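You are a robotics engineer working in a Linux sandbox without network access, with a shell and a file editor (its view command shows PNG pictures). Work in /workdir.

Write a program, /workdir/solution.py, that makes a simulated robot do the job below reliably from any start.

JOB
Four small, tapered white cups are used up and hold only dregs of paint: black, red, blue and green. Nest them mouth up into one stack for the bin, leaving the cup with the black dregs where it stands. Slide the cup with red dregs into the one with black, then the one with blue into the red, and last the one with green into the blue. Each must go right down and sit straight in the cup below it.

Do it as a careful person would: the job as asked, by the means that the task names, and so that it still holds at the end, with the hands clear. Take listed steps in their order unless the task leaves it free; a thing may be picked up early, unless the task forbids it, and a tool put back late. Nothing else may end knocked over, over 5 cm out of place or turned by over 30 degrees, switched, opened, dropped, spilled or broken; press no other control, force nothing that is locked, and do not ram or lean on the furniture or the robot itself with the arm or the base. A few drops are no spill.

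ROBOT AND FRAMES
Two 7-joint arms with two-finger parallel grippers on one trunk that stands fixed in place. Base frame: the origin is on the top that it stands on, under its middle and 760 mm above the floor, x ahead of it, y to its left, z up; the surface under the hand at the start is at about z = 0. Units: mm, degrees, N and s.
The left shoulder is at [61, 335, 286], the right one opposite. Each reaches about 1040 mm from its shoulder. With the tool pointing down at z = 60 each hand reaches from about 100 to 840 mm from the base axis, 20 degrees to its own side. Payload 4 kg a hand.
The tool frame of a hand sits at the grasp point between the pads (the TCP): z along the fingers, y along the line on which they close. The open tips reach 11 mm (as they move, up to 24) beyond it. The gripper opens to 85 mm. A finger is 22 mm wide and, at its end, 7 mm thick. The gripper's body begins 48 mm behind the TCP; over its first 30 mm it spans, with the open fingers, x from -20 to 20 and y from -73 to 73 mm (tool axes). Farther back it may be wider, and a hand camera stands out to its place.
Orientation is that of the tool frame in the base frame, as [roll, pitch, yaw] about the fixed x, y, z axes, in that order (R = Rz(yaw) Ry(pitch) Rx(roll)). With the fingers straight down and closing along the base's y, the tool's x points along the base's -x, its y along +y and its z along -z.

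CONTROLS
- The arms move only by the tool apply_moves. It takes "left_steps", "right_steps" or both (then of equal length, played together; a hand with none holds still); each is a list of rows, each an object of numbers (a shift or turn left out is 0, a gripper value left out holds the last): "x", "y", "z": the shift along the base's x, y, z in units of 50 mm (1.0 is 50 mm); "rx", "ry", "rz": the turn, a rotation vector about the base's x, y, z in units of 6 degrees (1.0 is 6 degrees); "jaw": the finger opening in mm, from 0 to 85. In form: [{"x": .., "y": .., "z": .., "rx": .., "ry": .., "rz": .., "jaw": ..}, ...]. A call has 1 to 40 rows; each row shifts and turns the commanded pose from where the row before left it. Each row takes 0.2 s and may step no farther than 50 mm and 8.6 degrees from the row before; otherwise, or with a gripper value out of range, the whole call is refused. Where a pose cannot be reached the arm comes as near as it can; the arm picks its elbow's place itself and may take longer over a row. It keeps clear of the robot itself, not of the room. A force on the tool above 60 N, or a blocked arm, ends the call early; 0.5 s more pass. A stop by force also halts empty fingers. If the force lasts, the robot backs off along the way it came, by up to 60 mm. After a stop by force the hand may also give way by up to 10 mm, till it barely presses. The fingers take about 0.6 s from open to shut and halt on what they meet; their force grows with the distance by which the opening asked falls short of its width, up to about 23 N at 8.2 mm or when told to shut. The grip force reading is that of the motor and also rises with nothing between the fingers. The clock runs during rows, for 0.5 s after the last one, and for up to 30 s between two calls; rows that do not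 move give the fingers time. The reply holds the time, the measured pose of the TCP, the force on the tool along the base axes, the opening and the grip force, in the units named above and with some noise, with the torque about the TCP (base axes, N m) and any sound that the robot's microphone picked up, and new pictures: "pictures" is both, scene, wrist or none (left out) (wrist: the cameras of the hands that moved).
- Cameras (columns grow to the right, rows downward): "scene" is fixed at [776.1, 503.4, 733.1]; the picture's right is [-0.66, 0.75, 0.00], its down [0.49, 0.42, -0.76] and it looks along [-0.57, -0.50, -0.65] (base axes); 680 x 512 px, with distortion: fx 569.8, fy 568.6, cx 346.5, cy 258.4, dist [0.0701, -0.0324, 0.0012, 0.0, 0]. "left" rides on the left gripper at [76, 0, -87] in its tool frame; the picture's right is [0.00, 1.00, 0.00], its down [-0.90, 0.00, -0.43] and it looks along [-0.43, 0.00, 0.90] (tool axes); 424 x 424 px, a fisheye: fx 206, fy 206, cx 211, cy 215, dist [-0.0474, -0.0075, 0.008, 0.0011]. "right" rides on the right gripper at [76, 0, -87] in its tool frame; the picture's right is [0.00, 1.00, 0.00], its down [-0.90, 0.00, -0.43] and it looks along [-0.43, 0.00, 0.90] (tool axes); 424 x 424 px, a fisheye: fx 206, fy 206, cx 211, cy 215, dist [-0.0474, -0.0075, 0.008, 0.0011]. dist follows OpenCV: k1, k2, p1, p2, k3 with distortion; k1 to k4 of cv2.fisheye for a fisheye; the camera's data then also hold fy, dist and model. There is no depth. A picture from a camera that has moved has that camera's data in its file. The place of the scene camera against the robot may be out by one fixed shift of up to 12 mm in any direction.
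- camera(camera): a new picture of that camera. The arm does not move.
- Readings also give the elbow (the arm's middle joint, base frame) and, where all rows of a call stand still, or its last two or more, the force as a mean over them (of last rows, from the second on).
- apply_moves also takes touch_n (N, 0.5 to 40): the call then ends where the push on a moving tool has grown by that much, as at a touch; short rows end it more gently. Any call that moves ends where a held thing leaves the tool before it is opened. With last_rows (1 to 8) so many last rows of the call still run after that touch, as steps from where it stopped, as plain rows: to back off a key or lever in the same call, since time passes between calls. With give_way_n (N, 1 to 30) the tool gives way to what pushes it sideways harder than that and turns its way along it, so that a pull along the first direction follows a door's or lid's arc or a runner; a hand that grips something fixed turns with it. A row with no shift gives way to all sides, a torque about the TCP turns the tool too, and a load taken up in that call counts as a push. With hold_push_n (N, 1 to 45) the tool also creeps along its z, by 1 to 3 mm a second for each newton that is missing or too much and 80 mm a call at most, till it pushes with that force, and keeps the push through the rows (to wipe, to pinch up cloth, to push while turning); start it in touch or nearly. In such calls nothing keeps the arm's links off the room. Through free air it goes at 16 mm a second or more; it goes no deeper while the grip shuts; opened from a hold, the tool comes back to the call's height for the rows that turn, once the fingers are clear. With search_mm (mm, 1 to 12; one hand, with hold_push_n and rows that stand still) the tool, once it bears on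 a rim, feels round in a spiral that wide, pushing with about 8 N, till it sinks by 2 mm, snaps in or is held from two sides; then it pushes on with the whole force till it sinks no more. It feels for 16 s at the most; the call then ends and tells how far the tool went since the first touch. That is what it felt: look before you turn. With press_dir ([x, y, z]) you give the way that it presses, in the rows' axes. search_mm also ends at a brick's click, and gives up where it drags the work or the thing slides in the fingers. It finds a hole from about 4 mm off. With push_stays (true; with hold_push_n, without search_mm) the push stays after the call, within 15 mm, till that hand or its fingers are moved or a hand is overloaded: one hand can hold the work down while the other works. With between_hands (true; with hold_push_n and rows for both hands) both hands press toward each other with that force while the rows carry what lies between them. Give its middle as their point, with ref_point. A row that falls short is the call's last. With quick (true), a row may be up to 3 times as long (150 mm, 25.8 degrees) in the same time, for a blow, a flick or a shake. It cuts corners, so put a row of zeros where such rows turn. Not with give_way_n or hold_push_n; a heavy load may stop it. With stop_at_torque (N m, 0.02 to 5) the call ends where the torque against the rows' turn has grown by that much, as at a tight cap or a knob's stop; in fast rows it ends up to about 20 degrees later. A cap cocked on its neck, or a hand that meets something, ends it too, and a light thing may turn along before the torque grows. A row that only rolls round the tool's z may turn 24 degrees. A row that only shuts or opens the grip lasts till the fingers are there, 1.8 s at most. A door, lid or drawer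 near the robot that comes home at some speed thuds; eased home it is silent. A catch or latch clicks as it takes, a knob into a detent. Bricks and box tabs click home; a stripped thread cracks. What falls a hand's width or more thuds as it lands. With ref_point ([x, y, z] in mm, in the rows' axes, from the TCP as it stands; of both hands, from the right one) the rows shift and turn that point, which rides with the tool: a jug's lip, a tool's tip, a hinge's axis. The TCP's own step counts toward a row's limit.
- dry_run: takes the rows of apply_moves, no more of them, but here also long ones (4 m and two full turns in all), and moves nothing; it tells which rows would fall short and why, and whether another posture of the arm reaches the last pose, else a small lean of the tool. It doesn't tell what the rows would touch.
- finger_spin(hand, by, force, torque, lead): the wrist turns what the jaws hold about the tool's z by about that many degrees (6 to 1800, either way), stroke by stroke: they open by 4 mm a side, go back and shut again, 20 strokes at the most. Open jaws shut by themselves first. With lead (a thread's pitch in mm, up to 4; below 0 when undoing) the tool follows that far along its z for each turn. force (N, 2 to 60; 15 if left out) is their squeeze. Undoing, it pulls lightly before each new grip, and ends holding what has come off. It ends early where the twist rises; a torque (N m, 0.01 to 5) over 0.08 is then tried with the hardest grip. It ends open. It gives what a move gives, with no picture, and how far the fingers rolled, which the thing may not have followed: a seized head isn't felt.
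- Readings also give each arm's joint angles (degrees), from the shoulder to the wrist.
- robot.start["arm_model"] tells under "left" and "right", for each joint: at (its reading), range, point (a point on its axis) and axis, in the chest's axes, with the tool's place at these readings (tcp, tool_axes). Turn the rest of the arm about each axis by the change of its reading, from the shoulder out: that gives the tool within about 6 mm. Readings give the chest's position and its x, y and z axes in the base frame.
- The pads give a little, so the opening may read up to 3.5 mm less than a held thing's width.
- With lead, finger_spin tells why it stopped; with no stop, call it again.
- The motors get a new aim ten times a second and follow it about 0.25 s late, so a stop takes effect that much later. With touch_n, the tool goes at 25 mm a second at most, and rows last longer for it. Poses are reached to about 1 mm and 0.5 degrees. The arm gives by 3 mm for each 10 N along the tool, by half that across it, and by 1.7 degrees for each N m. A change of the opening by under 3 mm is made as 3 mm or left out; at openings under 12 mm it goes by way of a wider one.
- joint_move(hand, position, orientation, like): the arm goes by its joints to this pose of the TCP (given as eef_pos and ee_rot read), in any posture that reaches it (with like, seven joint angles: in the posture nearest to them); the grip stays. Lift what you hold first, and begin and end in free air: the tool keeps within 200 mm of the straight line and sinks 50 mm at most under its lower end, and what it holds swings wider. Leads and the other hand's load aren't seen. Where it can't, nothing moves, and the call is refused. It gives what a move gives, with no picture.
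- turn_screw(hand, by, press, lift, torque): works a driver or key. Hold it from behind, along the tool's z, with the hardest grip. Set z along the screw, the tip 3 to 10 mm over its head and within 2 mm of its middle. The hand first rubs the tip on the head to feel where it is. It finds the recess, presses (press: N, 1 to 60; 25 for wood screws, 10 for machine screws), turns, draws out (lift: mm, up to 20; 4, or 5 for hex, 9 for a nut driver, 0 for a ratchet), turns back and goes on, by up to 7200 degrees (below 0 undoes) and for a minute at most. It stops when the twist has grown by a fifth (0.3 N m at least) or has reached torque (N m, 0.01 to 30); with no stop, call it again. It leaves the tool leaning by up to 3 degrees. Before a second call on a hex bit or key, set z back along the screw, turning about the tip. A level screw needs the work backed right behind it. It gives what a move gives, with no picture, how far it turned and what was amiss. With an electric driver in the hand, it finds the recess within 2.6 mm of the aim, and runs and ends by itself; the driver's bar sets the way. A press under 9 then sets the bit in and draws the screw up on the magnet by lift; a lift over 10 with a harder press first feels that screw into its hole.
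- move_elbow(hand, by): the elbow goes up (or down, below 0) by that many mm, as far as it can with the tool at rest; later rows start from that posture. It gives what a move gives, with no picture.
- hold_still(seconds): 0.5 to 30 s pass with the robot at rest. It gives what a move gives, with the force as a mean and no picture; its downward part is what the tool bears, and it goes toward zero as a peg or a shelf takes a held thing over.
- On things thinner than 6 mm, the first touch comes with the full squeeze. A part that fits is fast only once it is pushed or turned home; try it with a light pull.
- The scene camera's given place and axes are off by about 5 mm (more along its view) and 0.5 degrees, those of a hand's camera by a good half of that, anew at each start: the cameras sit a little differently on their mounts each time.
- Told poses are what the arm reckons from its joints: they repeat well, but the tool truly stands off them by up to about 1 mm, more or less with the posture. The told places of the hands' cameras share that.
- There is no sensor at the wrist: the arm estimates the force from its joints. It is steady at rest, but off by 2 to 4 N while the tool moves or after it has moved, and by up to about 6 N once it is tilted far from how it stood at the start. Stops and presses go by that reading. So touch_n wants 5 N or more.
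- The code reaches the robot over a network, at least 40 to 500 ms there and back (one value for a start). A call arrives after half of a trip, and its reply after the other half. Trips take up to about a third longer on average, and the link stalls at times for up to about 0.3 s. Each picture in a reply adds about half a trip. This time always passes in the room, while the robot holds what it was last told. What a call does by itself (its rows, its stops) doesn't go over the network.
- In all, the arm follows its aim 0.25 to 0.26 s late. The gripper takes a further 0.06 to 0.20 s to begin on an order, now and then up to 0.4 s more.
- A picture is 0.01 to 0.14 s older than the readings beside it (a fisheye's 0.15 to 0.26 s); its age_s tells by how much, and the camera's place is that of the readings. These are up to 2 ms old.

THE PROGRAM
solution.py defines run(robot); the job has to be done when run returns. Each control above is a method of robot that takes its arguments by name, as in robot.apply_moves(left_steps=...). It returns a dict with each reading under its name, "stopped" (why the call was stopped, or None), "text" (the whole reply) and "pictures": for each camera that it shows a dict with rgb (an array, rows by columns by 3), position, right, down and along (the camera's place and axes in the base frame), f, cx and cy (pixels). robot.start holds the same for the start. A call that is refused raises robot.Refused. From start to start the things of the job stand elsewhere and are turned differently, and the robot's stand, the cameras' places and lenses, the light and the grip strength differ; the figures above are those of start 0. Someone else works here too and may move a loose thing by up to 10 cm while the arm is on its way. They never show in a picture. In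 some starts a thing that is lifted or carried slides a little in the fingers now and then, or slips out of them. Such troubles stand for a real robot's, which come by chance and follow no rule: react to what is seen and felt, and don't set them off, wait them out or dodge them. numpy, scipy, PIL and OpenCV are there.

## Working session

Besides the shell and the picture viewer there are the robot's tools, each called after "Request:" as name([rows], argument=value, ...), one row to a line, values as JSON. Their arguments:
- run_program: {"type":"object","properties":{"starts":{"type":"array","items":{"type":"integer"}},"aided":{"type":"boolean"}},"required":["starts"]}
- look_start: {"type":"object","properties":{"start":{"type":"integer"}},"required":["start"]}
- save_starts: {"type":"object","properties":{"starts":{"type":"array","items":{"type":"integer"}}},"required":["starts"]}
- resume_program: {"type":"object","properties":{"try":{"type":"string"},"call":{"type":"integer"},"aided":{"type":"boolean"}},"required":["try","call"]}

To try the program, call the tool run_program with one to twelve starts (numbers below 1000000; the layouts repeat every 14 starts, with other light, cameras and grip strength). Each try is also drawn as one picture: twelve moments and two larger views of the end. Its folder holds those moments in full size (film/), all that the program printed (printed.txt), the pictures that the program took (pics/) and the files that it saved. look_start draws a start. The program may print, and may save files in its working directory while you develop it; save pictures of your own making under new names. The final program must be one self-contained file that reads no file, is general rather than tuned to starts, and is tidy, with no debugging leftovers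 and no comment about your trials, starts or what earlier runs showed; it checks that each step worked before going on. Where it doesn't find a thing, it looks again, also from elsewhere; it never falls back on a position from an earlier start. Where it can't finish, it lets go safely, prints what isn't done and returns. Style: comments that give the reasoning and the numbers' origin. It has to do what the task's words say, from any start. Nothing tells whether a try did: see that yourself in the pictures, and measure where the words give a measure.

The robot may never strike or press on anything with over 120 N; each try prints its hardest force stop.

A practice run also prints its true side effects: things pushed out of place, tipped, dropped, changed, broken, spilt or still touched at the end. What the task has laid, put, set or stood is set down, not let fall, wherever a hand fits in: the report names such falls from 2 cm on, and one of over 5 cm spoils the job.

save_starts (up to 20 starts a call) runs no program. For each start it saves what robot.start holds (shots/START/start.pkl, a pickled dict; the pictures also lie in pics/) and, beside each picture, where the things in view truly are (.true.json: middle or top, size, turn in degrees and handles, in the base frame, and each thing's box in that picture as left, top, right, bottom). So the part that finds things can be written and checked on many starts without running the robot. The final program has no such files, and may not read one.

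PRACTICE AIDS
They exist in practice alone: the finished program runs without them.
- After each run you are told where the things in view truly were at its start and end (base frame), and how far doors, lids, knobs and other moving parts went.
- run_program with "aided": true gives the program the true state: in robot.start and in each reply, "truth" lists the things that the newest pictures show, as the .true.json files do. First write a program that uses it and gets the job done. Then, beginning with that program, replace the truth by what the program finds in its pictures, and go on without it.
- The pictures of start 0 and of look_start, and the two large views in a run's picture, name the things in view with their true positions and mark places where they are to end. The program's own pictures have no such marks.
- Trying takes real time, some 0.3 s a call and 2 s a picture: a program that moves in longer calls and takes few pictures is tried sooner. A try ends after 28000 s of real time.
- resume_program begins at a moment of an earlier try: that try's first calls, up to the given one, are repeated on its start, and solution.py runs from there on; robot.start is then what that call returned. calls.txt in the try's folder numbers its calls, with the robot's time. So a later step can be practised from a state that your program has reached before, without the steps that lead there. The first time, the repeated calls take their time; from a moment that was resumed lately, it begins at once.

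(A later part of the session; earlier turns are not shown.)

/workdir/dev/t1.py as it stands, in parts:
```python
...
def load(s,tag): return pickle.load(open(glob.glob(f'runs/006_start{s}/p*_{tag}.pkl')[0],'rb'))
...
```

Request:
run_program(starts=[100,101,102,103,104,105,106,107,108,109,110,111])

```text
start 100: the program ran to its end; ended at 114 s after 73 calls; force stops 0; side effects: none; picture: runs/019_start100/film.png
truly, at the start (base frame, mm): small cup middle [237.0, -144.0, 29.0], turned 176.0 degrees; black paint cup middle [198.0, -3.0, 29.0], turned 104.0 degrees; small cup middle [197.0, 142.0, 29.0], turned -171.0 degrees; small cup middle [102.0, 80.0, 29.0], turned 31.0 degrees; riser block middle [377.0, 123.0, 12.0], turned -94.0 degrees; gold stirring stick middle [460.0, -28.0, 92.0], turned -145.0 degrees; gold paint cup middle [474.0, -18.0, 69.0], turned -90.0 degrees; canvas middle [500.0, 0.0, 31.0], turned -90.0 degrees; hair dryer middle [359.0, 357.0, 24.0], turned -50.0 degrees; absorbent pad middle [556.0, 1.0, 1.0], its own corners [[279.0, 274.0, 1.0], [273.0, -265.0, 1.0], [833.0, -271.0, 1.0], [839.0, 268.0, 1.0]], 100% lying open; riser block middle [377.0, -124.0, 12.0], turned -91.0 degrees; nozzle cap middle [597.0, -249.0, 154.0], turned -90.0 degrees; white paint cup middle [590.0, 430.0, 59.0], turned -90.0 degrees; gold paint flip lid middle [473.0, -340.0, 98.0], turned to -0.0 degrees (shut 0.0, open 150.0); flip-top cap middle [473.0, -340.0, 88.0], turned -168.0 degrees; screw cap middle [433.0, -414.0, 133.0], turned -162.0 degrees
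truly, at the end (base frame, mm): small cup middle [199.0, -3.0, 55.0], turned 174.0 degrees; black paint cup middle [199.0, -3.0, 29.0], turned 103.0 degrees; small cup middle [199.0, -3.0, 82.0], turned -171.0 degrees; small cup middle [198.0, -3.0, 108.0], turned 29.0 degrees; screw cap middle [433.0, -414.0, 133.0], turned -162.0 degrees; gold paint flip lid middle [473.0, -340.0, 98.0], turned to -0.0 degrees (shut 0.0, open 150.0); screw cap middle [610.0, -520.0, 213.0], turned -110.0 degrees; flip-top cap middle [473.0, -340.0, 88.0], turned -168.0 degrees; silicone oil bottle middle [433.0, -414.0, 70.0], turned -162.0 degrees; nozzle cap middle [597.0, -249.0, 154.0], turned -90.0 degrees; metallic gold paint bottle middle [473.0, -340.0, 46.0], turned -168.0 degrees; hair dryer middle [359.0, 357.0, 24.0], turned -50.0 degrees; hair dryer switch middle [388.0, 333.0, 25.0], slid to -0.0 (shut 0.0, open 20.0); white paint cup middle [590.0, 430.0, 59.0], turned -90.0 degrees; paint conditioner bottle middle [610.0, -520.0, 110.0], turned -110.0 degrees; squeeze bottle middle [597.0, -249.0, 69.0], turned -90.0 degrees
truly, parts that move: gold paint flip lid turns from 0 (shut) to 150 (open) degrees: -0 at the start, -0 to -0 on the way, -0 at the end; spray bottle trigger turns from 0 (shut) to 20 (open) degrees: -0 at the start, -0 to -0 on the way, -0 at the end; hair dryer switch slides from 0 (shut) to 20 (open) mm: -0 at the start, -0 to -0 on the way, -0 at the end
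Done: black, red, blue and green are nested in one stack.

start 101: the program ran to its end; ended at 137 s after 75 calls; force stops 0; side effects: none; picture: runs/019_start101/film.png
truly, at the start (base frame, mm): small cup middle [229.0, -149.0, 29.0], turned -15.0 degrees; black paint cup middle [195.0, 3.0, 29.0], turned -37.0 degrees; small cup middle [216.0, 139.0, 29.0], turned -36.0 degrees; small cup middle [102.0, 37.0, 29.0], turned -56.0 degrees; nozzle cap middle [597.0, -249.0, 154.0], turned -90.0 degrees; gold paint flip lid middle [473.0, -340.0, 98.0], turned to -0.0 degrees (shut 0.0, open 150.0); flip-top cap middle [473.0, -340.0, 88.0], turned -168.0 degrees; screw cap middle [433.0, -414.0, 133.0], turned -162.0 degrees; squeeze bottle middle [597.0, -249.0, 69.0], turned -90.0 degrees; metallic gold paint bottle middle [473.0, -340.0, 46.0], turned -168.0 degrees; gold stirring stick middle [460.0, -28.0, 92.0], turned -145.0 degrees; silicone oil bottle middle [433.0, -414.0, 70.0], turned -162.0 degrees; screw cap middle [610.0, -520.0, 213.0], turned -110.0 degrees; gold paint cup middle [474.0, -18.0, 69.0], turned -90.0 degrees; jar lid middle [703.0, -321.0, 68.0], turned -152.0 degrees; riser block middle [377.0, -124.0, 12.0], turned -91.0 degrees
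truly, at the end (base frame, mm): small cup middle [196.0, 3.0, 55.0], turned -18.0 degrees; black paint cup middle [196.0, 3.0, 29.0], turned -38.0 degrees; small cup middle [196.0, 3.0, 81.0], turned -38.0 degrees; small cup middle [196.0, 3.0, 106.0], turned -66.0 degrees; screw cap middle [433.0, -414.0, 133.0], turned -162.0 degrees; gold paint flip lid middle [473.0, -340.0, 98.0], turned to -0.0 degrees (shut 0.0, open 150.0); screw cap middle [610.0, -520.0, 213.0], turned -110.0 degrees; flip-top cap middle [473.0, -340.0, 88.0], turned -168.0 degrees; silicone oil bottle middle [433.0, -414.0, 70.0], turned -162.0 degrees; nozzle cap middle [597.0, -249.0, 154.0], turned -90.0 degrees; hair dryer middle [359.0, 357.0, 24.0], turned -50.0 degrees; metallic gold paint bottle middle [473.0, -340.0, 46.0], turned -168.0 degrees; hair dryer switch middle [388.0, 333.0, 25.0], slid to -0.0 (shut 0.0, open 20.0); white paint cup middle [590.0, 430.0, 59.0], turned -90.0 degrees; paint conditioner bottle middle [610.0, -520.0, 110.0], turned -110.0 degrees; squeeze bottle middle [597.0, -249.0, 69.0], turned -90.0 degrees
truly, parts that move: gold paint flip lid turns from 0 (shut) to 150 (open) degrees: -0 at the start, -0 to -0 on the way, -0 at the end; hair dryer switch slides from 0 (shut) to 20 (open) mm: -0 at the start, -0 to -0 on the way, -0 at the end; spray bottle trigger turns from 0 (shut) to 20 (open) degrees: -0 at the start, -0 to -0 on the way, -0 at the end
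Done: black, red, blue and green are nested in one stack.

start 102: the program ran to its end; ended at 107 s after 73 calls; force stops 0; side effects: none; picture: runs/019_start102/film.png
truly, at the start (base frame, mm): small cup middle [222.0, -100.0, 29.0], turned -135.0 degrees; black paint cup middle [220.0, 0.0, 29.0], turned -90.0 degrees; small cup middle [207.0, 145.0, 29.0], turned 95.0 degrees; small cup middle [139.0, 26.0, 29.0], turned 93.0 degrees; gold stirring stick middle [460.0, -28.0, 92.0], turned -145.0 degrees; gold paint cup middle [474.0, -18.0, 69.0], turned -90.0 degrees; hair dryer middle [359.0, 357.0, 24.0], turned -50.0 degrees; white paint cup middle [590.0, 430.0, 59.0], turned -90.0 degrees; nozzle cap middle [597.0, -249.0, 154.0], turned -90.0 degrees; gold paint flip lid middle [473.0, -340.0, 98.0], turned to -0.0 degrees (shut 0.0, open 150.0); flip-top cap middle [473.0, -340.0, 88.0], turned -168.0 degrees; screw cap middle [433.0, -414.0, 133.0], turned -162.0 degrees; canvas middle [500.0, 0.0, 31.0], turned -90.0 degrees; squeeze bottle middle [597.0, -249.0, 69.0], turned -90.0 degrees; metallic gold paint bottle middle [473.0, -340.0, 46.0], turned -168.0 degrees; hair dryer cord middle [699.0, 329.0, 17.0]
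truly, at the end (base frame, mm): small cup middle [223.0, 1.0, 56.0], turned -155.0 degrees; black paint cup middle [223.0, 1.0, 29.0], turned -87.0 degrees; small cup middle [223.0, 1.0, 82.0], turned 97.0 degrees; small cup middle [222.0, 1.0, 108.0], turned 80.0 degrees; screw cap middle [433.0, -414.0, 133.0], turned -162.0 degrees; gold paint flip lid middle [473.0, -340.0, 98.0], turned to -0.0 degrees (shut 0.0, open 150.0); screw cap middle [610.0, -520.0, 213.0], turned -110.0 degrees; flip-top cap middle [473.0, -340.0, 88.0], turned -168.0 degrees; silicone oil bottle middle [433.0, -414.0, 70.0], turned -162.0 degrees; nozzle cap middle [597.0, -249.0, 154.0], turned -90.0 degrees; hair dryer middle [359.0, 357.0, 24.0], turned -50.0 degrees; metallic gold paint bottle middle [473.0, -340.0, 46.0], turned -168.0 degrees; hair dryer switch middle [388.0, 333.0, 25.0], slid to -0.0 (shut 0.0, open 20.0); white paint cup middle [590.0, 430.0, 59.0], turned -90.0 degrees; paint conditioner bottle middle [610.0, -520.0, 110.0], turned -110.0 degrees; squeeze bottle middle [597.0, -249.0, 69.0], turned -90.0 degrees
truly, parts that move: gold paint flip lid turns from 0 (shut) to 150 (open) degrees: -0 at the start, -0 to -0 on the way, -0 at the end; spray bottle trigger turns from 0 (shut) to 20 (open) degrees: -0 at the start, -0 to -0 on the way, -0 at the end; hair dryer switch slides from 0 (shut) to 20 (open) mm: -0 at the start, -0 to -0 on the way, -0 at the end
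Done: black, red, blue and green are nested in one stack.

start 103: the program ran to its end; ended at 101 s after 73 calls; force stops 0; side effects: none; picture: runs/019_start103/film.png
truly, at the start (base frame, mm): small cup middle [230.0, -130.0, 29.0], turned -90.0 degrees; black paint cup middle [202.0, 38.0, 29.0], turned 95.0 degrees; small cup middle [238.0, 162.0, 29.0], turned -95.0 degrees; small cup middle [122.0, 55.0, 29.0], turned 112.0 degrees; gold stirring stick middle [460.0, -28.0, 92.0], turned -145.0 degrees; nozzle cap middle [597.0, -249.0, 154.0], turned -90.0 degrees; gold paint cup middle [474.0, -18.0, 69.0], turned -90.0 degrees; gold paint flip lid middle [473.0, -340.0, 98.0], turned to -0.0 degrees (shut 0.0, open 150.0); flip-top cap middle [473.0, -340.0, 88.0], turned -168.0 degrees; riser block middle [377.0, -124.0, 12.0], turned -91.0 degrees; squeeze bottle middle [597.0, -249.0, 69.0], turned -90.0 degrees; hair dryer switch middle [388.0, 333.0, 25.0], slid to -0.0 (shut 0.0, open 20.0); canvas middle [500.0, 0.0, 31.0], turned -90.0 degrees; screw cap middle [433.0, -414.0, 133.0], turned -162.0 degrees; white paint cup middle [590.0, 430.0, 59.0], turned -90.0 degrees; hair dryer middle [359.0, 357.0, 24.0], turned -50.0 degrees
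truly, at the end (base frame, mm): small cup middle [206.0, 37.0, 55.0], turned -88.0 degrees; black paint cup middle [206.0, 37.0, 29.0], turned 94.0 degrees; small cup middle [206.0, 37.0, 82.0], turned -97.0 degrees; small cup middle [206.0, 36.0, 108.0], turned 102.0 degrees; screw cap middle [433.0, -414.0, 133.0], turned -162.0 degrees; gold paint flip lid middle [473.0, -340.0, 98.0], turned to -0.0 degrees (shut 0.0, open 150.0); screw cap middle [610.0, -520.0, 213.0], turned -110.0 degrees; flip-top cap middle [473.0, -340.0, 88.0], turned -168.0 degrees; silicone oil bottle middle [433.0, -414.0, 70.0], turned -162.0 degrees; nozzle cap middle [597.0, -249.0, 154.0], turned -90.0 degrees; metallic gold paint bottle middle [473.0, -340.0, 46.0], turned -168.0 degrees; hair dryer middle [359.0, 357.0, 24.0], turned -50.0 degrees; hair dryer switch middle [388.0, 333.0, 25.0], slid to -0.0 (shut 0.0, open 20.0); white paint cup middle [590.0, 430.0, 59.0], turned -90.0 degrees; paint conditioner bottle middle [610.0, -520.0, 110.0], turned -110.0 degrees; squeeze bottle middle [597.0, -249.0, 69.0], turned -90.0 degrees
truly, parts that move: gold paint flip lid turns from 0 (shut) to 150 (open) degrees: -0 at the start, -0 to -0 on the way, -0 at the end; hair dryer switch slides from 0 (shut) to 20 (open) mm: -0 at the start, -0 to -0 on the way, -0 at the end; spray bottle trigger turns from 0 (shut) to 20 (open) degrees: -0 at the start, -0 to -0 on the way, -0 at the end
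Done: black, red, blue and green are nested in one stack.

start 104: the program ran to its end; ended at 106 s after 77 calls; force stops 0; side effects: none; picture: runs/019_start104/film.png
truly, at the start (base frame, mm): small cup middle [230.0, -80.0, 29.0], turned -90.0 degrees; black paint cup middle [206.0, 76.0, 29.0], turned 141.0 degrees; small cup middle [235.0, 201.0, 29.0], turned 171.0 degrees; small cup middle [130.0, 120.0, 29.0], turned -90.0 degrees; gold stirring stick middle [460.0, 22.0, 92.0], turned -145.0 degrees; hair dryer middle [359.0, 407.0, 24.0], turned -50.0 degrees; white paint cup middle [590.0, 480.0, 59.0], turned -90.0 degrees; hair dryer switch middle [388.0, 383.0, 25.0], slid to -0.0 (shut 0.0, open 20.0); gold paint cup middle [474.0, 32.0, 69.0], turned -90.0 degrees; canvas middle [500.0, 50.0, 31.0], turned -90.0 degrees; spray bottle trigger middle [688.0, 695.0, 225.0], turned to -0.0 degrees (shut 0.0, open 20.0); riser block middle [377.0, -74.0, 12.0], turned -91.0 degrees; nozzle cap middle [597.0, -199.0, 154.0], turned -90.0 degrees; sponge middle [555.0, 635.0, 16.0]; riser block middle [377.0, 173.0, 12.0], turned -94.0 degrees; hair dryer cord middle [699.0, 379.0, 17.0]
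truly, at the end (base frame, mm): small cup middle [207.0, 77.0, 55.0], turned -90.0 degrees; black paint cup middle [207.0, 77.0, 29.0], turned 140.0 degrees; small cup middle [207.0, 77.0, 81.0], turned 174.0 degrees; small cup middle [207.0, 77.0, 108.0], turned -91.0 degrees; screw cap middle [433.0, -364.0, 133.0], turned -162.0 degrees; screw cap middle [610.0, -470.0, 213.0], turned -110.0 degrees; gold paint flip lid middle [473.0, -290.0, 98.0], turned to -0.0 degrees (shut 0.0, open 150.0); flip-top cap middle [473.0, -290.0, 88.0], turned -168.0 degrees; silicone oil bottle middle [433.0, -364.0, 70.0], turned -162.0 degrees; hair dryer middle [359.0, 407.0, 24.0], turned -50.0 degrees; hair dryer switch middle [388.0, 383.0, 25.0], slid to -0.0 (shut 0.0, open 20.0); paint conditioner bottle middle [610.0, -470.0, 110.0], turned -110.0 degrees; metallic gold paint bottle middle [473.0, -290.0, 46.0], turned -168.0 degrees; nozzle cap middle [597.0, -199.0, 154.0], turned -90.0 degrees; white paint cup middle [590.0, 480.0, 59.0], turned -90.0 degrees; stirring stick middle [457.0, -563.0, 5.0], turned -85.0 degrees
truly, parts that move: hair dryer switch slides from 0 (shut) to 20 (open) mm: -0 at the start, -0 to -0 on the way, -0 at the end; spray bottle trigger turns from 0 (shut) to 20 (open) degrees: -0 at the start, -0 to -0 on the way, -0 at the end; gold paint flip lid turns from 0 (shut) to 150 (open) degrees: -0 at the start, -0 to -0 on the way, -0 at the end
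Done: black, red, blue and green are nested in one stack.

start 105: the program ran to its end; ended at 100 s after 73 calls; force stops 0; side effects: none; picture: runs/019_start105/film.png
truly, at the start (base frame, mm): small cup middle [224.0, -98.0, 29.0], turned 36.0 degrees; black paint cup middle [220.0, 50.0, 29.0], turned -90.0 degrees; small cup middle [186.0, 189.0, 29.0], turned -139.0 degrees; small cup middle [115.0, 74.0, 29.0], turned -93.0 degrees; gold stirring stick middle [460.0, 22.0, 92.0], turned -145.0 degrees; nozzle cap middle [597.0, -199.0, 154.0], turned -90.0 degrees; gold paint cup middle [474.0, 32.0, 69.0], turned -90.0 degrees; gold paint flip lid middle [473.0, -290.0, 98.0], turned to -0.0 degrees (shut 0.0, open 150.0); flip-top cap middle [473.0, -290.0, 88.0], turned -168.0 degrees; squeeze bottle middle [597.0, -199.0, 69.0], turned -90.0 degrees; riser block middle [377.0, -74.0, 12.0], turned -91.0 degrees; canvas middle [500.0, 50.0, 31.0], turned -90.0 degrees; white paint cup middle [590.0, 480.0, 59.0], turned -90.0 degrees; hair dryer middle [359.0, 407.0, 24.0], turned -50.0 degrees; screw cap middle [433.0, -364.0, 133.0], turned -162.0 degrees; hair dryer switch middle [388.0, 383.0, 25.0], slid to -0.0 (shut 0.0, open 20.0)
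truly, at the end (base frame, mm): small cup middle [220.0, 51.0, 56.0], turned 30.0 degrees; black paint cup middle [220.0, 51.0, 29.0], turned -90.0 degrees; small cup middle [220.0, 51.0, 82.0], turned -140.0 degrees; small cup middle [221.0, 51.0, 108.0], turned -87.0 degrees; screw cap middle [433.0, -364.0, 133.0], turned -162.0 degrees; screw cap middle [610.0, -470.0, 213.0], turned -110.0 degrees; gold paint flip lid middle [473.0, -290.0, 98.0], turned to -0.0 degrees (shut 0.0, open 150.0); flip-top cap middle [473.0, -290.0, 88.0], turned -168.0 degrees; silicone oil bottle middle [433.0, -364.0, 70.0], turned -162.0 degrees; hair dryer middle [359.0, 407.0, 24.0], turned -50.0 degrees; hair dryer switch middle [388.0, 383.0, 25.0], slid to -0.0 (shut 0.0, open 20.0); paint conditioner bottle middle [610.0, -470.0, 110.0], turned -110.0 degrees; metallic gold paint bottle middle [473.0, -290.0, 46.0], turned -168.0 degrees; nozzle cap middle [597.0, -199.0, 154.0], turned -90.0 degrees; white paint cup middle [590.0, 480.0, 59.0], turned -90.0 degrees; stirring stick middle [457.0, -563.0, 5.0], turned -85.0 degrees
truly, parts that move: gold paint flip lid turns from 0 (shut) to 150 (open) degrees: -0 at the start, -0 to -0 on the way, -0 at the end; hair dryer switch slides from 0 (shut) to 20 (open) mm: -0 at the start, -0 to -0 on the way, -0 at the end; spray bottle trigger turns from 0 (shut) to 20 (open) degrees: -0 at the start, -0 to -0 on the way, -0 at the end
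Done: black, red, blue and green are nested in one stack.

start 106: the program ran to its end; ended at 105 s after 77 calls; force stops 0; side effects: none; picture: runs/019_start106/film.png
truly, at the start (base frame, mm): small cup middle [229.0, -104.0, 29.0], turned 82.0 degrees; black paint cup middle [186.0, -2.0, 29.0], turned 175.0 degrees; small cup middle [193.0, 153.0, 29.0], turned -42.0 degrees; small cup middle [99.0, 22.0, 29.0], turned -3.0 degrees; gold stirring stick middle [460.0, -28.0, 92.0], turned -145.0 degrees; nozzle cap middle [597.0, -249.0, 154.0], turned -90.0 degrees; gold paint cup middle [474.0, -18.0, 69.0], turned -90.0 degrees; gold paint flip lid middle [473.0, -340.0, 98.0], turned to -0.0 degrees (shut 0.0, open 150.0); flip-top cap middle [473.0, -340.0, 88.0], turned -168.0 degrees; canvas middle [500.0, 0.0, 31.0], turned -90.0 degrees; squeeze bottle middle [597.0, -249.0, 69.0], turned -90.0 degrees; hair dryer switch middle [388.0, 333.0, 25.0], slid to -0.0 (shut 0.0, open 20.0); screw cap middle [433.0, -414.0, 133.0], turned -162.0 degrees; metallic gold paint bottle middle [473.0, -340.0, 46.0], turned -168.0 degrees; hair dryer middle [359.0, 357.0, 24.0], turned -50.0 degrees; absorbent pad middle [556.0, 1.0, 1.0], its own corners [[279.0, 274.0, 1.0], [273.0, -265.0, 1.0], [833.0, -271.0, 1.0], [839.0, 268.0, 1.0]], 100% lying open
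truly, at the end (base frame, mm): small cup middle [189.0, -2.0, 55.0], turned 97.0 degrees; black paint cup middle [189.0, -2.0, 29.0], turned 175.0 degrees; small cup middle [189.0, -2.0, 82.0], turned -46.0 degrees; small cup middle [190.0, -2.0, 109.0], turned -3.0 degrees; screw cap middle [433.0, -414.0, 133.0], turned -162.0 degrees; gold paint flip lid middle [473.0, -340.0, 98.0], turned to -0.0 degrees (shut 0.0, open 150.0); screw cap middle [610.0, -520.0, 213.0], turned -110.0 degrees; flip-top cap middle [473.0, -340.0, 88.0], turned -168.0 degrees; silicone oil bottle middle [433.0, -414.0, 70.0], turned -162.0 degrees; nozzle cap middle [597.0, -249.0, 154.0], turned -90.0 degrees; metallic gold paint bottle middle [473.0, -340.0, 46.0], turned -168.0 degrees; hair dryer middle [359.0, 357.0, 24.0], turned -50.0 degrees; hair dryer switch middle [388.0, 333.0, 25.0], slid to -0.0 (shut 0.0, open 20.0); white paint cup middle [590.0, 430.0, 59.0], turned -90.0 degrees; paint conditioner bottle middle [610.0, -520.0, 110.0], turned -110.0 degrees; squeeze bottle middle [597.0, -249.0, 69.0], turned -90.0 degrees
truly, parts that move: gold paint flip lid turns from 0 (shut) to 150 (open) degrees: -0 at the start, -0 to -0 on the way, -0 at the end; hair dryer switch slides from 0 (shut) to 20 (open) mm: -0 at the start, -0 to -0 on the way, -0 at the end
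Done: black, red, blue and green are nested in one stack.

start 107: the program ran to its end; ended at 131 s after 73 calls; force stops 0; side effects: none; picture: runs/019_start107/film.png
truly, at the start (base frame, mm): small cup middle [230.0, -130.0, 29.0], turned -90.0 degrees; black paint cup middle [233.0, 3.0, 29.0], turned -135.0 degrees; small cup middle [192.0, 145.0, 29.0], turned 117.0 degrees; small cup middle [134.0, 39.0, 29.0], turned 40.0 degrees; nozzle cap middle [597.0, -249.0, 154.0], turned -90.0 degrees; gold stirring stick middle [460.0, -27.0, 92.0], turned -145.0 degrees; hair dryer switch middle [387.0, 333.0, 25.0], slid to -0.0 (shut 0.0, open 20.0); gold paint cup middle [474.0, -18.0, 69.0], turned -90.0 degrees; white paint cup middle [590.0, 430.0, 59.0], turned -90.0 degrees; hair dryer middle [359.0, 357.0, 24.0], turned -50.0 degrees; gold paint flip lid middle [473.0, -340.0, 98.0], turned to -0.0 degrees (shut 0.0, open 150.0); flip-top cap middle [473.0, -340.0, 88.0], turned -168.0 degrees; screw cap middle [433.0, -414.0, 133.0], turned -162.0 degrees; canvas middle [500.0, 0.0, 31.0], turned -90.0 degrees; squeeze bottle middle [597.0, -248.0, 69.0], turned -90.0 degrees; hair dryer cord middle [699.0, 329.0, 17.0]
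truly, at the end (base frame, mm): small cup middle [232.0, 5.0, 56.0], turned -96.0 degrees; black paint cup middle [232.0, 5.0, 29.0], turned -133.0 degrees; small cup middle [232.0, 6.0, 82.0], turned 117.0 degrees; small cup middle [232.0, 5.0, 108.0], turned 42.0 degrees; screw cap middle [433.0, -414.0, 133.0], turned -162.0 degrees; gold paint flip lid middle [473.0, -340.0, 98.0], turned to -0.0 degrees (shut 0.0, open 150.0); screw cap middle [610.0, -520.0, 213.0], turned -110.0 degrees; flip-top cap middle [473.0, -340.0, 88.0], turned -168.0 degrees; silicone oil bottle middle [433.0, -414.0, 70.0], turned -162.0 degrees; nozzle cap middle [597.0, -249.0, 154.0], turned -90.0 degrees; hair dryer middle [359.0, 357.0, 24.0], turned -50.0 degrees; metallic gold paint bottle middle [473.0, -340.0, 46.0], turned -168.0 degrees; hair dryer switch middle [387.0, 333.0, 25.0], slid to -0.0 (shut 0.0, open 20.0); white paint cup middle [590.0, 430.0, 59.0], turned -90.0 degrees; paint conditioner bottle middle [610.0, -520.0, 110.0], turned -110.0 degrees; squeeze bottle middle [597.0, -248.0, 69.0], turned -90.0 degrees
truly, parts that move: hair dryer switch slides from 0 (shut) to 20 (open) mm: -0 at the start, -0 to -0 on the way, -0 at the end; gold paint flip lid turns from 0 (shut) to 150 (open) degrees: -0 at the start, -0 to -0 on the way, -0 at the end; spray bottle trigger turns from 0 (shut) to 20 (open) degrees: -0 at the start, -0 to -0 on the way, -0 at the end
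Done: black, red, blue and green are nested in one stack.

start 108: the program ran to its end; ended at 115 s after 85 calls; force stops 0; side effects: none; picture: runs/019_start108/film.png
truly, at the start (base frame, mm): small cup middle [222.0, -233.0, 29.0], turned -39.0 degrees; black paint cup middle [207.0, -23.0, 29.0], turned 107.0 degrees; small cup middle [188.0, 111.0, 29.0], turned -92.0 degrees; small cup middle [130.0, 20.0, 29.0], turned -90.0 degrees; nozzle cap middle [597.0, -299.0, 154.0], turned -90.0 degrees; gold paint flip lid middle [473.0, -390.0, 98.0], turned to -0.0 degrees (shut 0.0, open 150.0); flip-top cap middle [473.0, -390.0, 88.0], turned -168.0 degrees; screw cap middle [433.0, -464.0, 133.0], turned -162.0 degrees; metallic gold paint bottle middle [473.0, -390.0, 46.0], turned -168.0 degrees; squeeze bottle middle [597.0, -299.0, 69.0], turned -90.0 degrees; silicone oil bottle middle [433.0, -464.0, 70.0], turned -162.0 degrees; gold stirring stick middle [460.0, -78.0, 92.0], turned -145.0 degrees; riser block middle [377.0, -174.0, 12.0], turned -91.0 degrees; gold paint cup middle [474.0, -68.0, 69.0], turned -90.0 degrees; screw cap middle [610.0, -570.0, 213.0], turned -110.0 degrees; jar lid middle [703.0, -371.0, 68.0], turned -152.0 degrees
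truly, at the end (base frame, mm): small cup middle [208.0, -23.0, 55.0], turned -1.0 degrees; black paint cup middle [208.0, -23.0, 29.0], turned 107.0 degrees; small cup middle [208.0, -23.0, 81.0], turned -94.0 degrees; small cup middle [208.0, -23.0, 107.0], turned -94.0 degrees; screw cap middle [433.0, -464.0, 133.0], turned -162.0 degrees; gold paint flip lid middle [473.0, -390.0, 98.0], turned to -0.0 degrees (shut 0.0, open 150.0); flip-top cap middle [473.0, -390.0, 88.0], turned -168.0 degrees; screw cap middle [610.0, -570.0, 213.0], turned -110.0 degrees; nozzle cap middle [597.0, -299.0, 154.0], turned -90.0 degrees; silicone oil bottle middle [433.0, -464.0, 70.0], turned -162.0 degrees; metallic gold paint bottle middle [473.0, -390.0, 46.0], turned -168.0 degrees; hair dryer middle [359.0, 307.0, 24.0], turned -50.0 degrees; white paint cup middle [590.0, 380.0, 59.0], turned -90.0 degrees; hair dryer switch middle [388.0, 283.0, 25.0], slid to -0.0 (shut 0.0, open 20.0); squeeze bottle middle [597.0, -299.0, 69.0], turned -90.0 degrees; spray bottle trigger middle [688.0, 595.0, 225.0], turned to -0.0 degrees (shut 0.0, open 20.0)
truly, parts that move: gold paint flip lid turns from 0 (shut) to 150 (open) degrees: -0 at the start, -0 to -0 on the way, -0 at the end; hair dryer switch slides from 0 (shut) to 20 (open) mm: -0 at the start, -0 to -0 on the way, -0 at the end; spray bottle trigger turns from 0 (shut) to 20 (open) degrees: -0 at the start, -0 to -0 on the way, -0 at the end
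Done: black, red, blue and green are nested in one stack.

start 109: the program ran to its end; ended at 101 s after 73 calls; force stops 0; side effects: none; picture: runs/019_start109/film.png
truly, at the start (base frame, mm): small cup middle [230.0, -80.0, 29.0], turned -90.0 degrees; black paint cup middle [181.0, 32.0, 29.0], turned -131.0 degrees; small cup middle [220.0, 180.0, 29.0], turned -90.0 degrees; small cup middle [130.0, 120.0, 29.0], turned -90.0 degrees; gold stirring stick middle [460.0, 22.0, 92.0], turned -145.0 degrees; gold paint cup middle [474.0, 32.0, 69.0], turned -90.0 degrees; nozzle cap middle [597.0, -199.0, 154.0], turned -90.0 degrees; riser block middle [377.0, -74.0, 12.0], turned -91.0 degrees; riser block middle [377.0, 173.0, 12.0], turned -94.0 degrees; canvas middle [500.0, 50.0, 31.0], turned -90.0 degrees; gold paint flip lid middle [473.0, -290.0, 98.0], turned to -0.0 degrees (shut 0.0, open 150.0); flip-top cap middle [473.0, -290.0, 88.0], turned -168.0 degrees; hair dryer middle [359.0, 407.0, 24.0], turned -50.0 degrees; screw cap middle [433.0, -364.0, 133.0], turned -162.0 degrees; squeeze bottle middle [597.0, -199.0, 69.0], turned -90.0 degrees; metallic gold paint bottle middle [473.0, -290.0, 46.0], turned -168.0 degrees
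truly, at the end (base frame, mm): small cup middle [182.0, 35.0, 56.0], turned -91.0 degrees; black paint cup middle [182.0, 35.0, 29.0], turned -132.0 degrees; small cup middle [182.0, 35.0, 82.0], turned -92.0 degrees; small cup middle [182.0, 35.0, 108.0], turned -92.0 degrees; screw cap middle [433.0, -364.0, 133.0], turned -162.0 degrees; screw cap middle [610.0, -470.0, 213.0], turned -110.0 degrees; gold paint flip lid middle [473.0, -290.0, 98.0], turned to -0.0 degrees (shut 0.0, open 150.0); flip-top cap middle [473.0, -290.0, 88.0], turned -168.0 degrees; silicone oil bottle middle [433.0, -364.0, 70.0], turned -162.0 degrees; hair dryer middle [359.0, 407.0, 24.0], turned -50.0 degrees; hair dryer switch middle [388.0, 383.0, 25.0], slid to -0.0 (shut 0.0, open 20.0); paint conditioner bottle middle [610.0, -470.0, 110.0], turned -110.0 degrees; metallic gold paint bottle middle [473.0, -290.0, 46.0], turned -168.0 degrees; nozzle cap middle [597.0, -199.0, 154.0], turned -90.0 degrees; white paint cup middle [590.0, 480.0, 59.0], turned -90.0 degrees; stirring stick middle [457.0, -563.0, 5.0], turned -85.0 degrees
truly, parts that move: gold paint flip lid turns from 0 (shut) to 150 (open) degrees: -0 at the start, -0 to -0 on the way, -0 at the end; spray bottle trigger turns from 0 (shut) to 20 (open) degrees: -0 at the start, -0 to -0 on the way, -0 at the end; hair dryer switch slides from 0 (shut) to 20 (open) mm: -0 at the start, -0 to -0 on the way, -0 at the end
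Done: black, red, blue and green are nested in one stack.

start 110: the program ran to its end; ended at 133 s after 73 calls; force stops 0; side effects: none; picture: runs/019_start110/film.png
truly, at the start (base frame, mm): small cup middle [239.0, -76.0, 29.0], turned -86.0 degrees; black paint cup middle [221.0, 40.0, 29.0], turned -103.0 degrees; small cup middle [220.0, 180.0, 29.0], turned -90.0 degrees; small cup middle [146.0, 107.0, 29.0], turned -172.0 degrees; hair dryer middle [359.0, 407.0, 24.0], turned -50.0 degrees; hair dryer switch middle [388.0, 383.0, 25.0], slid to -0.0 (shut 0.0, open 20.0); white paint cup middle [590.0, 480.0, 59.0], turned -90.0 degrees; nozzle cap middle [597.0, -199.0, 154.0], turned -90.0 degrees; gold stirring stick middle [460.0, 22.0, 92.0], turned -145.0 degrees; gold paint cup middle [474.0, 32.0, 69.0], turned -90.0 degrees; gold paint flip lid middle [473.0, -290.0, 98.0], turned to -0.0 degrees (shut 0.0, open 150.0); flip-top cap middle [473.0, -290.0, 88.0], turned -168.0 degrees; riser block middle [377.0, 173.0, 12.0], turned -94.0 degrees; squeeze bottle middle [597.0, -199.0, 69.0], turned -90.0 degrees; canvas middle [500.0, 50.0, 31.0], turned -90.0 degrees; riser block middle [377.0, -74.0, 12.0], turned -91.0 degrees
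truly, at the end (base frame, mm): small cup middle [222.0, 39.0, 56.0], turned -87.0 degrees; black paint cup middle [222.0, 39.0, 29.0], turned -104.0 degrees; small cup middle [222.0, 39.0, 82.0], turned -90.0 degrees; small cup middle [222.0, 39.0, 108.0], turned -176.0 degrees; screw cap middle [433.0, -364.0, 133.0], turned -162.0 degrees; screw cap middle [610.0, -470.0, 213.0], turned -110.0 degrees; gold paint flip lid middle [473.0, -290.0, 98.0], turned to -0.0 degrees (shut 0.0, open 150.0); flip-top cap middle [473.0, -290.0, 88.0], turned -168.0 degrees; silicone oil bottle middle [433.0, -364.0, 70.0], turned -162.0 degrees; hair dryer middle [359.0, 407.0, 24.0], turned -50.0 degrees; hair dryer switch middle [388.0, 383.0, 25.0], slid to -0.0 (shut 0.0, open 20.0); paint conditioner bottle middle [610.0, -470.0, 110.0], turned -110.0 degrees; metallic gold paint bottle middle [473.0, -290.0, 46.0], turned -168.0 degrees; nozzle cap middle [597.0, -199.0, 154.0], turned -90.0 degrees; white paint cup middle [590.0, 480.0, 59.0], turned -90.0 degrees; stirring stick middle [457.0, -563.0, 5.0], turned -85.0 degrees
truly, parts that move: hair dryer switch slides from 0 (shut) to 20 (open) mm: -0 at the start, -0 to -0 on the way, -0 at the end; gold paint flip lid turns from 0 (shut) to 150 (open) degrees: -0 at the start, -0 to -0 on the way, -0 at the end; spray bottle trigger turns from 0 (shut) to 20 (open) degrees: -0 at the start, -0 to -0 on the way, -0 at the end
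Done: black, red, blue and green are nested in one stack.

start 111: the program ran to its end; ended at 105 s after 73 calls; force stops 0; side effects: none; picture: runs/019_start111/film.png
truly, at the start (base frame, mm): small cup middle [230.0, -130.0, 29.0], turned -90.0 degrees; black paint cup middle [176.0, -15.0, 29.0], turned 153.0 degrees; small cup middle [220.0, 130.0, 29.0], turned -90.0 degrees; small cup middle [143.0, 66.0, 29.0], turned -18.0 degrees; gold stirring stick middle [460.0, -28.0, 92.0], turned -145.0 degrees; gold paint cup middle [474.0, -18.0, 69.0], turned -90.0 degrees; white paint cup middle [590.0, 430.0, 59.0], turned -90.0 degrees; hair dryer middle [359.0, 357.0, 24.0], turned -50.0 degrees; nozzle cap middle [597.0, -249.0, 154.0], turned -90.0 degrees; canvas middle [500.0, 0.0, 31.0], turned -90.0 degrees; gold paint flip lid middle [473.0, -340.0, 98.0], turned to -0.0 degrees (shut 0.0, open 150.0); flip-top cap middle [473.0, -340.0, 88.0], turned -168.0 degrees; hair dryer cord middle [699.0, 329.0, 17.0]; screw cap middle [433.0, -414.0, 133.0], turned -162.0 degrees; absorbent pad middle [556.0, 1.0, 1.0], its own corners [[279.0, 274.0, 1.0], [273.0, -265.0, 1.0], [833.0, -271.0, 1.0], [839.0, 268.0, 1.0]], 100% lying open; squeeze bottle middle [597.0, -249.0, 69.0], turned -90.0 degrees
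truly, at the end (base frame, mm): small cup middle [176.0, -13.0, 55.0], turned -97.0 degrees; black paint cup middle [176.0, -13.0, 29.0], turned 153.0 degrees; small cup middle [176.0, -13.0, 82.0], turned -91.0 degrees; small cup middle [176.0, -14.0, 108.0], turned -20.0 degrees; screw cap middle [433.0, -414.0, 133.0], turned -162.0 degrees; gold paint flip lid middle [473.0, -340.0, 98.0], turned to -0.0 degrees (shut 0.0, open 150.0); screw cap middle [610.0, -520.0, 213.0], turned -110.0 degrees; flip-top cap middle [473.0, -340.0, 88.0], turned -168.0 degrees; silicone oil bottle middle [433.0, -414.0, 70.0], turned -162.0 degrees; nozzle cap middle [597.0, -249.0, 154.0], turned -90.0 degrees; hair dryer middle [359.0, 357.0, 24.0], turned -50.0 degrees; metallic gold paint bottle middle [473.0, -340.0, 46.0], turned -168.0 degrees; hair dryer switch middle [388.0, 333.0, 25.0], slid to -0.0 (shut 0.0, open 20.0); white paint cup middle [590.0, 430.0, 59.0], turned -90.0 degrees; paint conditioner bottle middle [610.0, -520.0, 110.0], turned -110.0 degrees; squeeze bottle middle [597.0, -249.0, 69.0], turned -90.0 degrees
truly, parts that move: gold paint flip lid turns from 0 (shut) to 150 (open) degrees: -0 at the start, -0 to -0 on the way, -0 at the end; spray bottle trigger turns from 0 (shut) to 20 (open) degrees: -0 at the start, -0 to -0 on the way, -0 at the end; hair dryer switch slides from 0 (shut) to 20 (open) mm: -0 at the start, -0 to -0 on the way, -0 at the end
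Done: black, red, blue and green are nested in one stack.
```

```bash
cd /workdir; for r in runs/019*; do echo $r $(cat $r/printed.txt); done
```

```text
runs/019_start100 Done: black, red, blue and green are nested in one stack.
runs/019_start101 Done: black, red, blue and green are nested in one stack.
runs/019_start102 Done: black, red, blue and green are nested in one stack.
runs/019_start103 Done: black, red, blue and green are nested in one stack.
runs/019_start104 Done: black, red, blue and green are nested in one stack.
runs/019_start105 Done: black, red, blue and green are nested in one stack.
runs/019_start106 Done: black, red, blue and green are nested in one stack.
runs/019_start107 Done: black, red, blue and green are nested in one stack.
runs/019_start108 Done: black, red, blue and green are nested in one stack.
runs/019_start109 Done: black, red, blue and green are nested in one stack.
runs/019_start110 Done: black, red, blue and green are nested in one stack.
runs/019_start111 Done: black, red, blue and green are nested in one stack.
```

View /workdir/runs/019_start108/film.png

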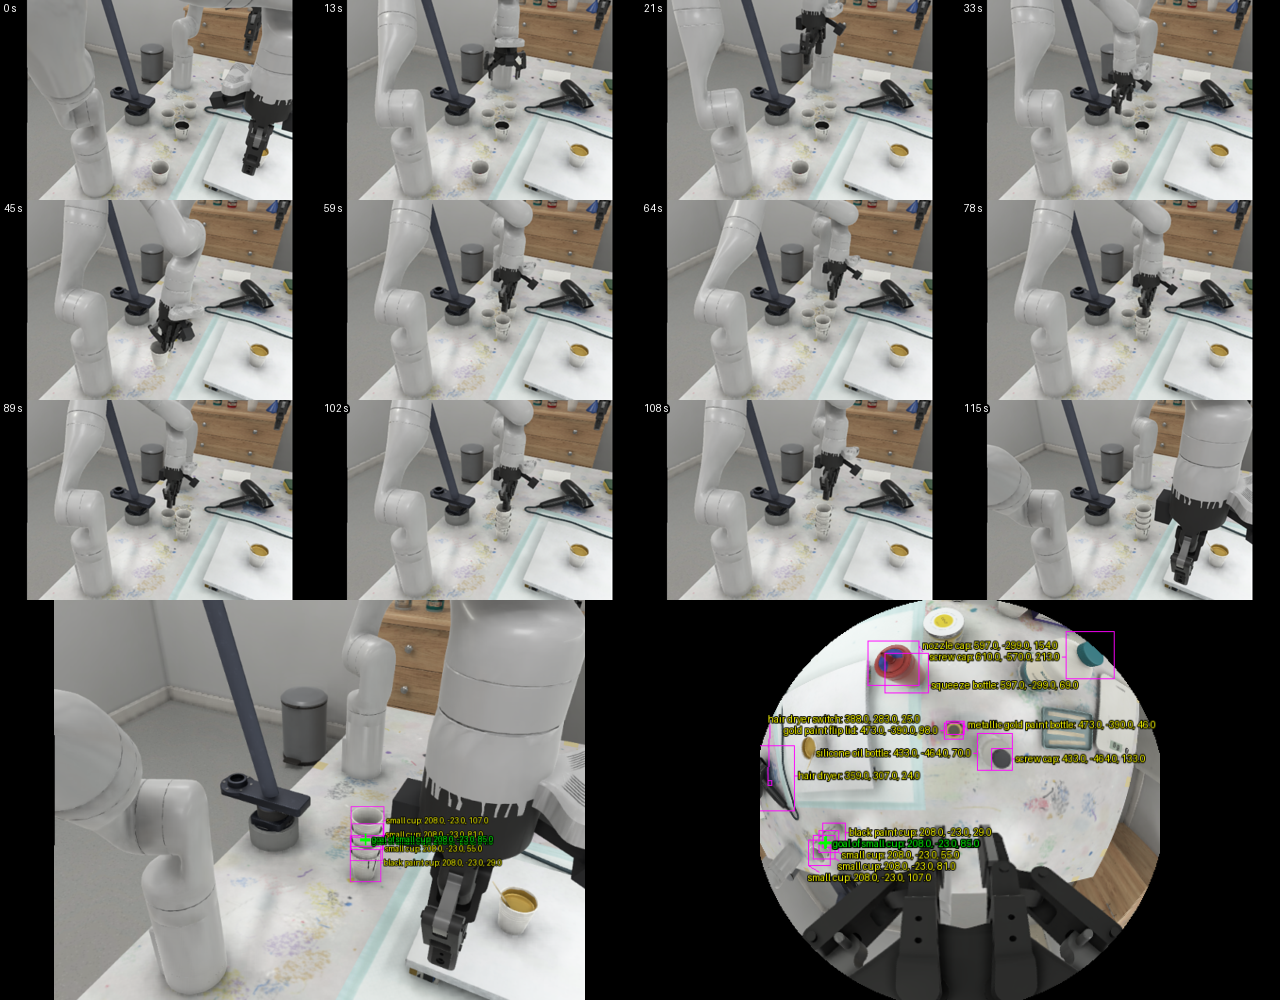

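```bash
cd /workdir; ls runs/019_start108/pics | grep png | tr '\n' ' '; echo; ls runs/019_start100/pics | grep png | tr '\n' ' '
```

```text
000_left.png 000_right.png 000_scene.png 005_right.png 008_right.png 010_right.png 013_right.png 015_right.png 017_right.png 020_right.png 022_right.png 025_right.png 029_right.png 032_right.png 036_right.png 040_right.png 044_right.png 052_right.png 056_right.png 060_right.png 064_right.png 068_right.png 076_right.png 079_right.png 084_right.png 088_right.png 092_right.png 100_right.png 
000_left.png 000_right.png 000_scene.png 005_right.png 008_right.png 010_right.png 013_right.png 018_right.png 023_right.png 026_right.png 031_right.png 039_right.png 043_right.png 048_right.png 052_right.png 056_right.png 064_right.png 068_right.png 073_right.png 077_right.png 081_right.png 089_right.png 
```

```bash
cd /workdir; cat > dev/tops.py <<'E'
import sys,glob,json,numpy as np
from PIL import Image,ImageDraw
sys.path.insert(0,'/workdir'); import solution as S
runs=sorted(sum([glob.glob(f'runs/{a}*') for a in sys.argv[1:]],[]))
W=100; out=Image.new('RGB',(W*len(runs),W*4+14),'white'); dr=ImageDraw.Draw(out)
for i,r in enumerate(runs):
    got={}
    for f in sorted(glob.glob(r+'/pics/*.json')):
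        if 'scene' in f or '/000_' in f or 'true' in f: continue
        j=json.load(open(f)); z=j['position'][2]
        for k in range(4):
            if abs(z-(57+26*k+157))<2 and abs(j['along'][2]+0.903)<0.004: got[k]=f
    dr.text((i*W+4,1),r.split('_')[1],fill='black')
    for k,f in got.items():
        im=Image.open(f[:-5]+'.png').convert('RGB')
        out.paste(im.crop((161,73,261,173)),(i*W,14+W*k))
out.save('dev/tops.png')
E
python3 dev/tops.py 019
```

```text
(no output)
```

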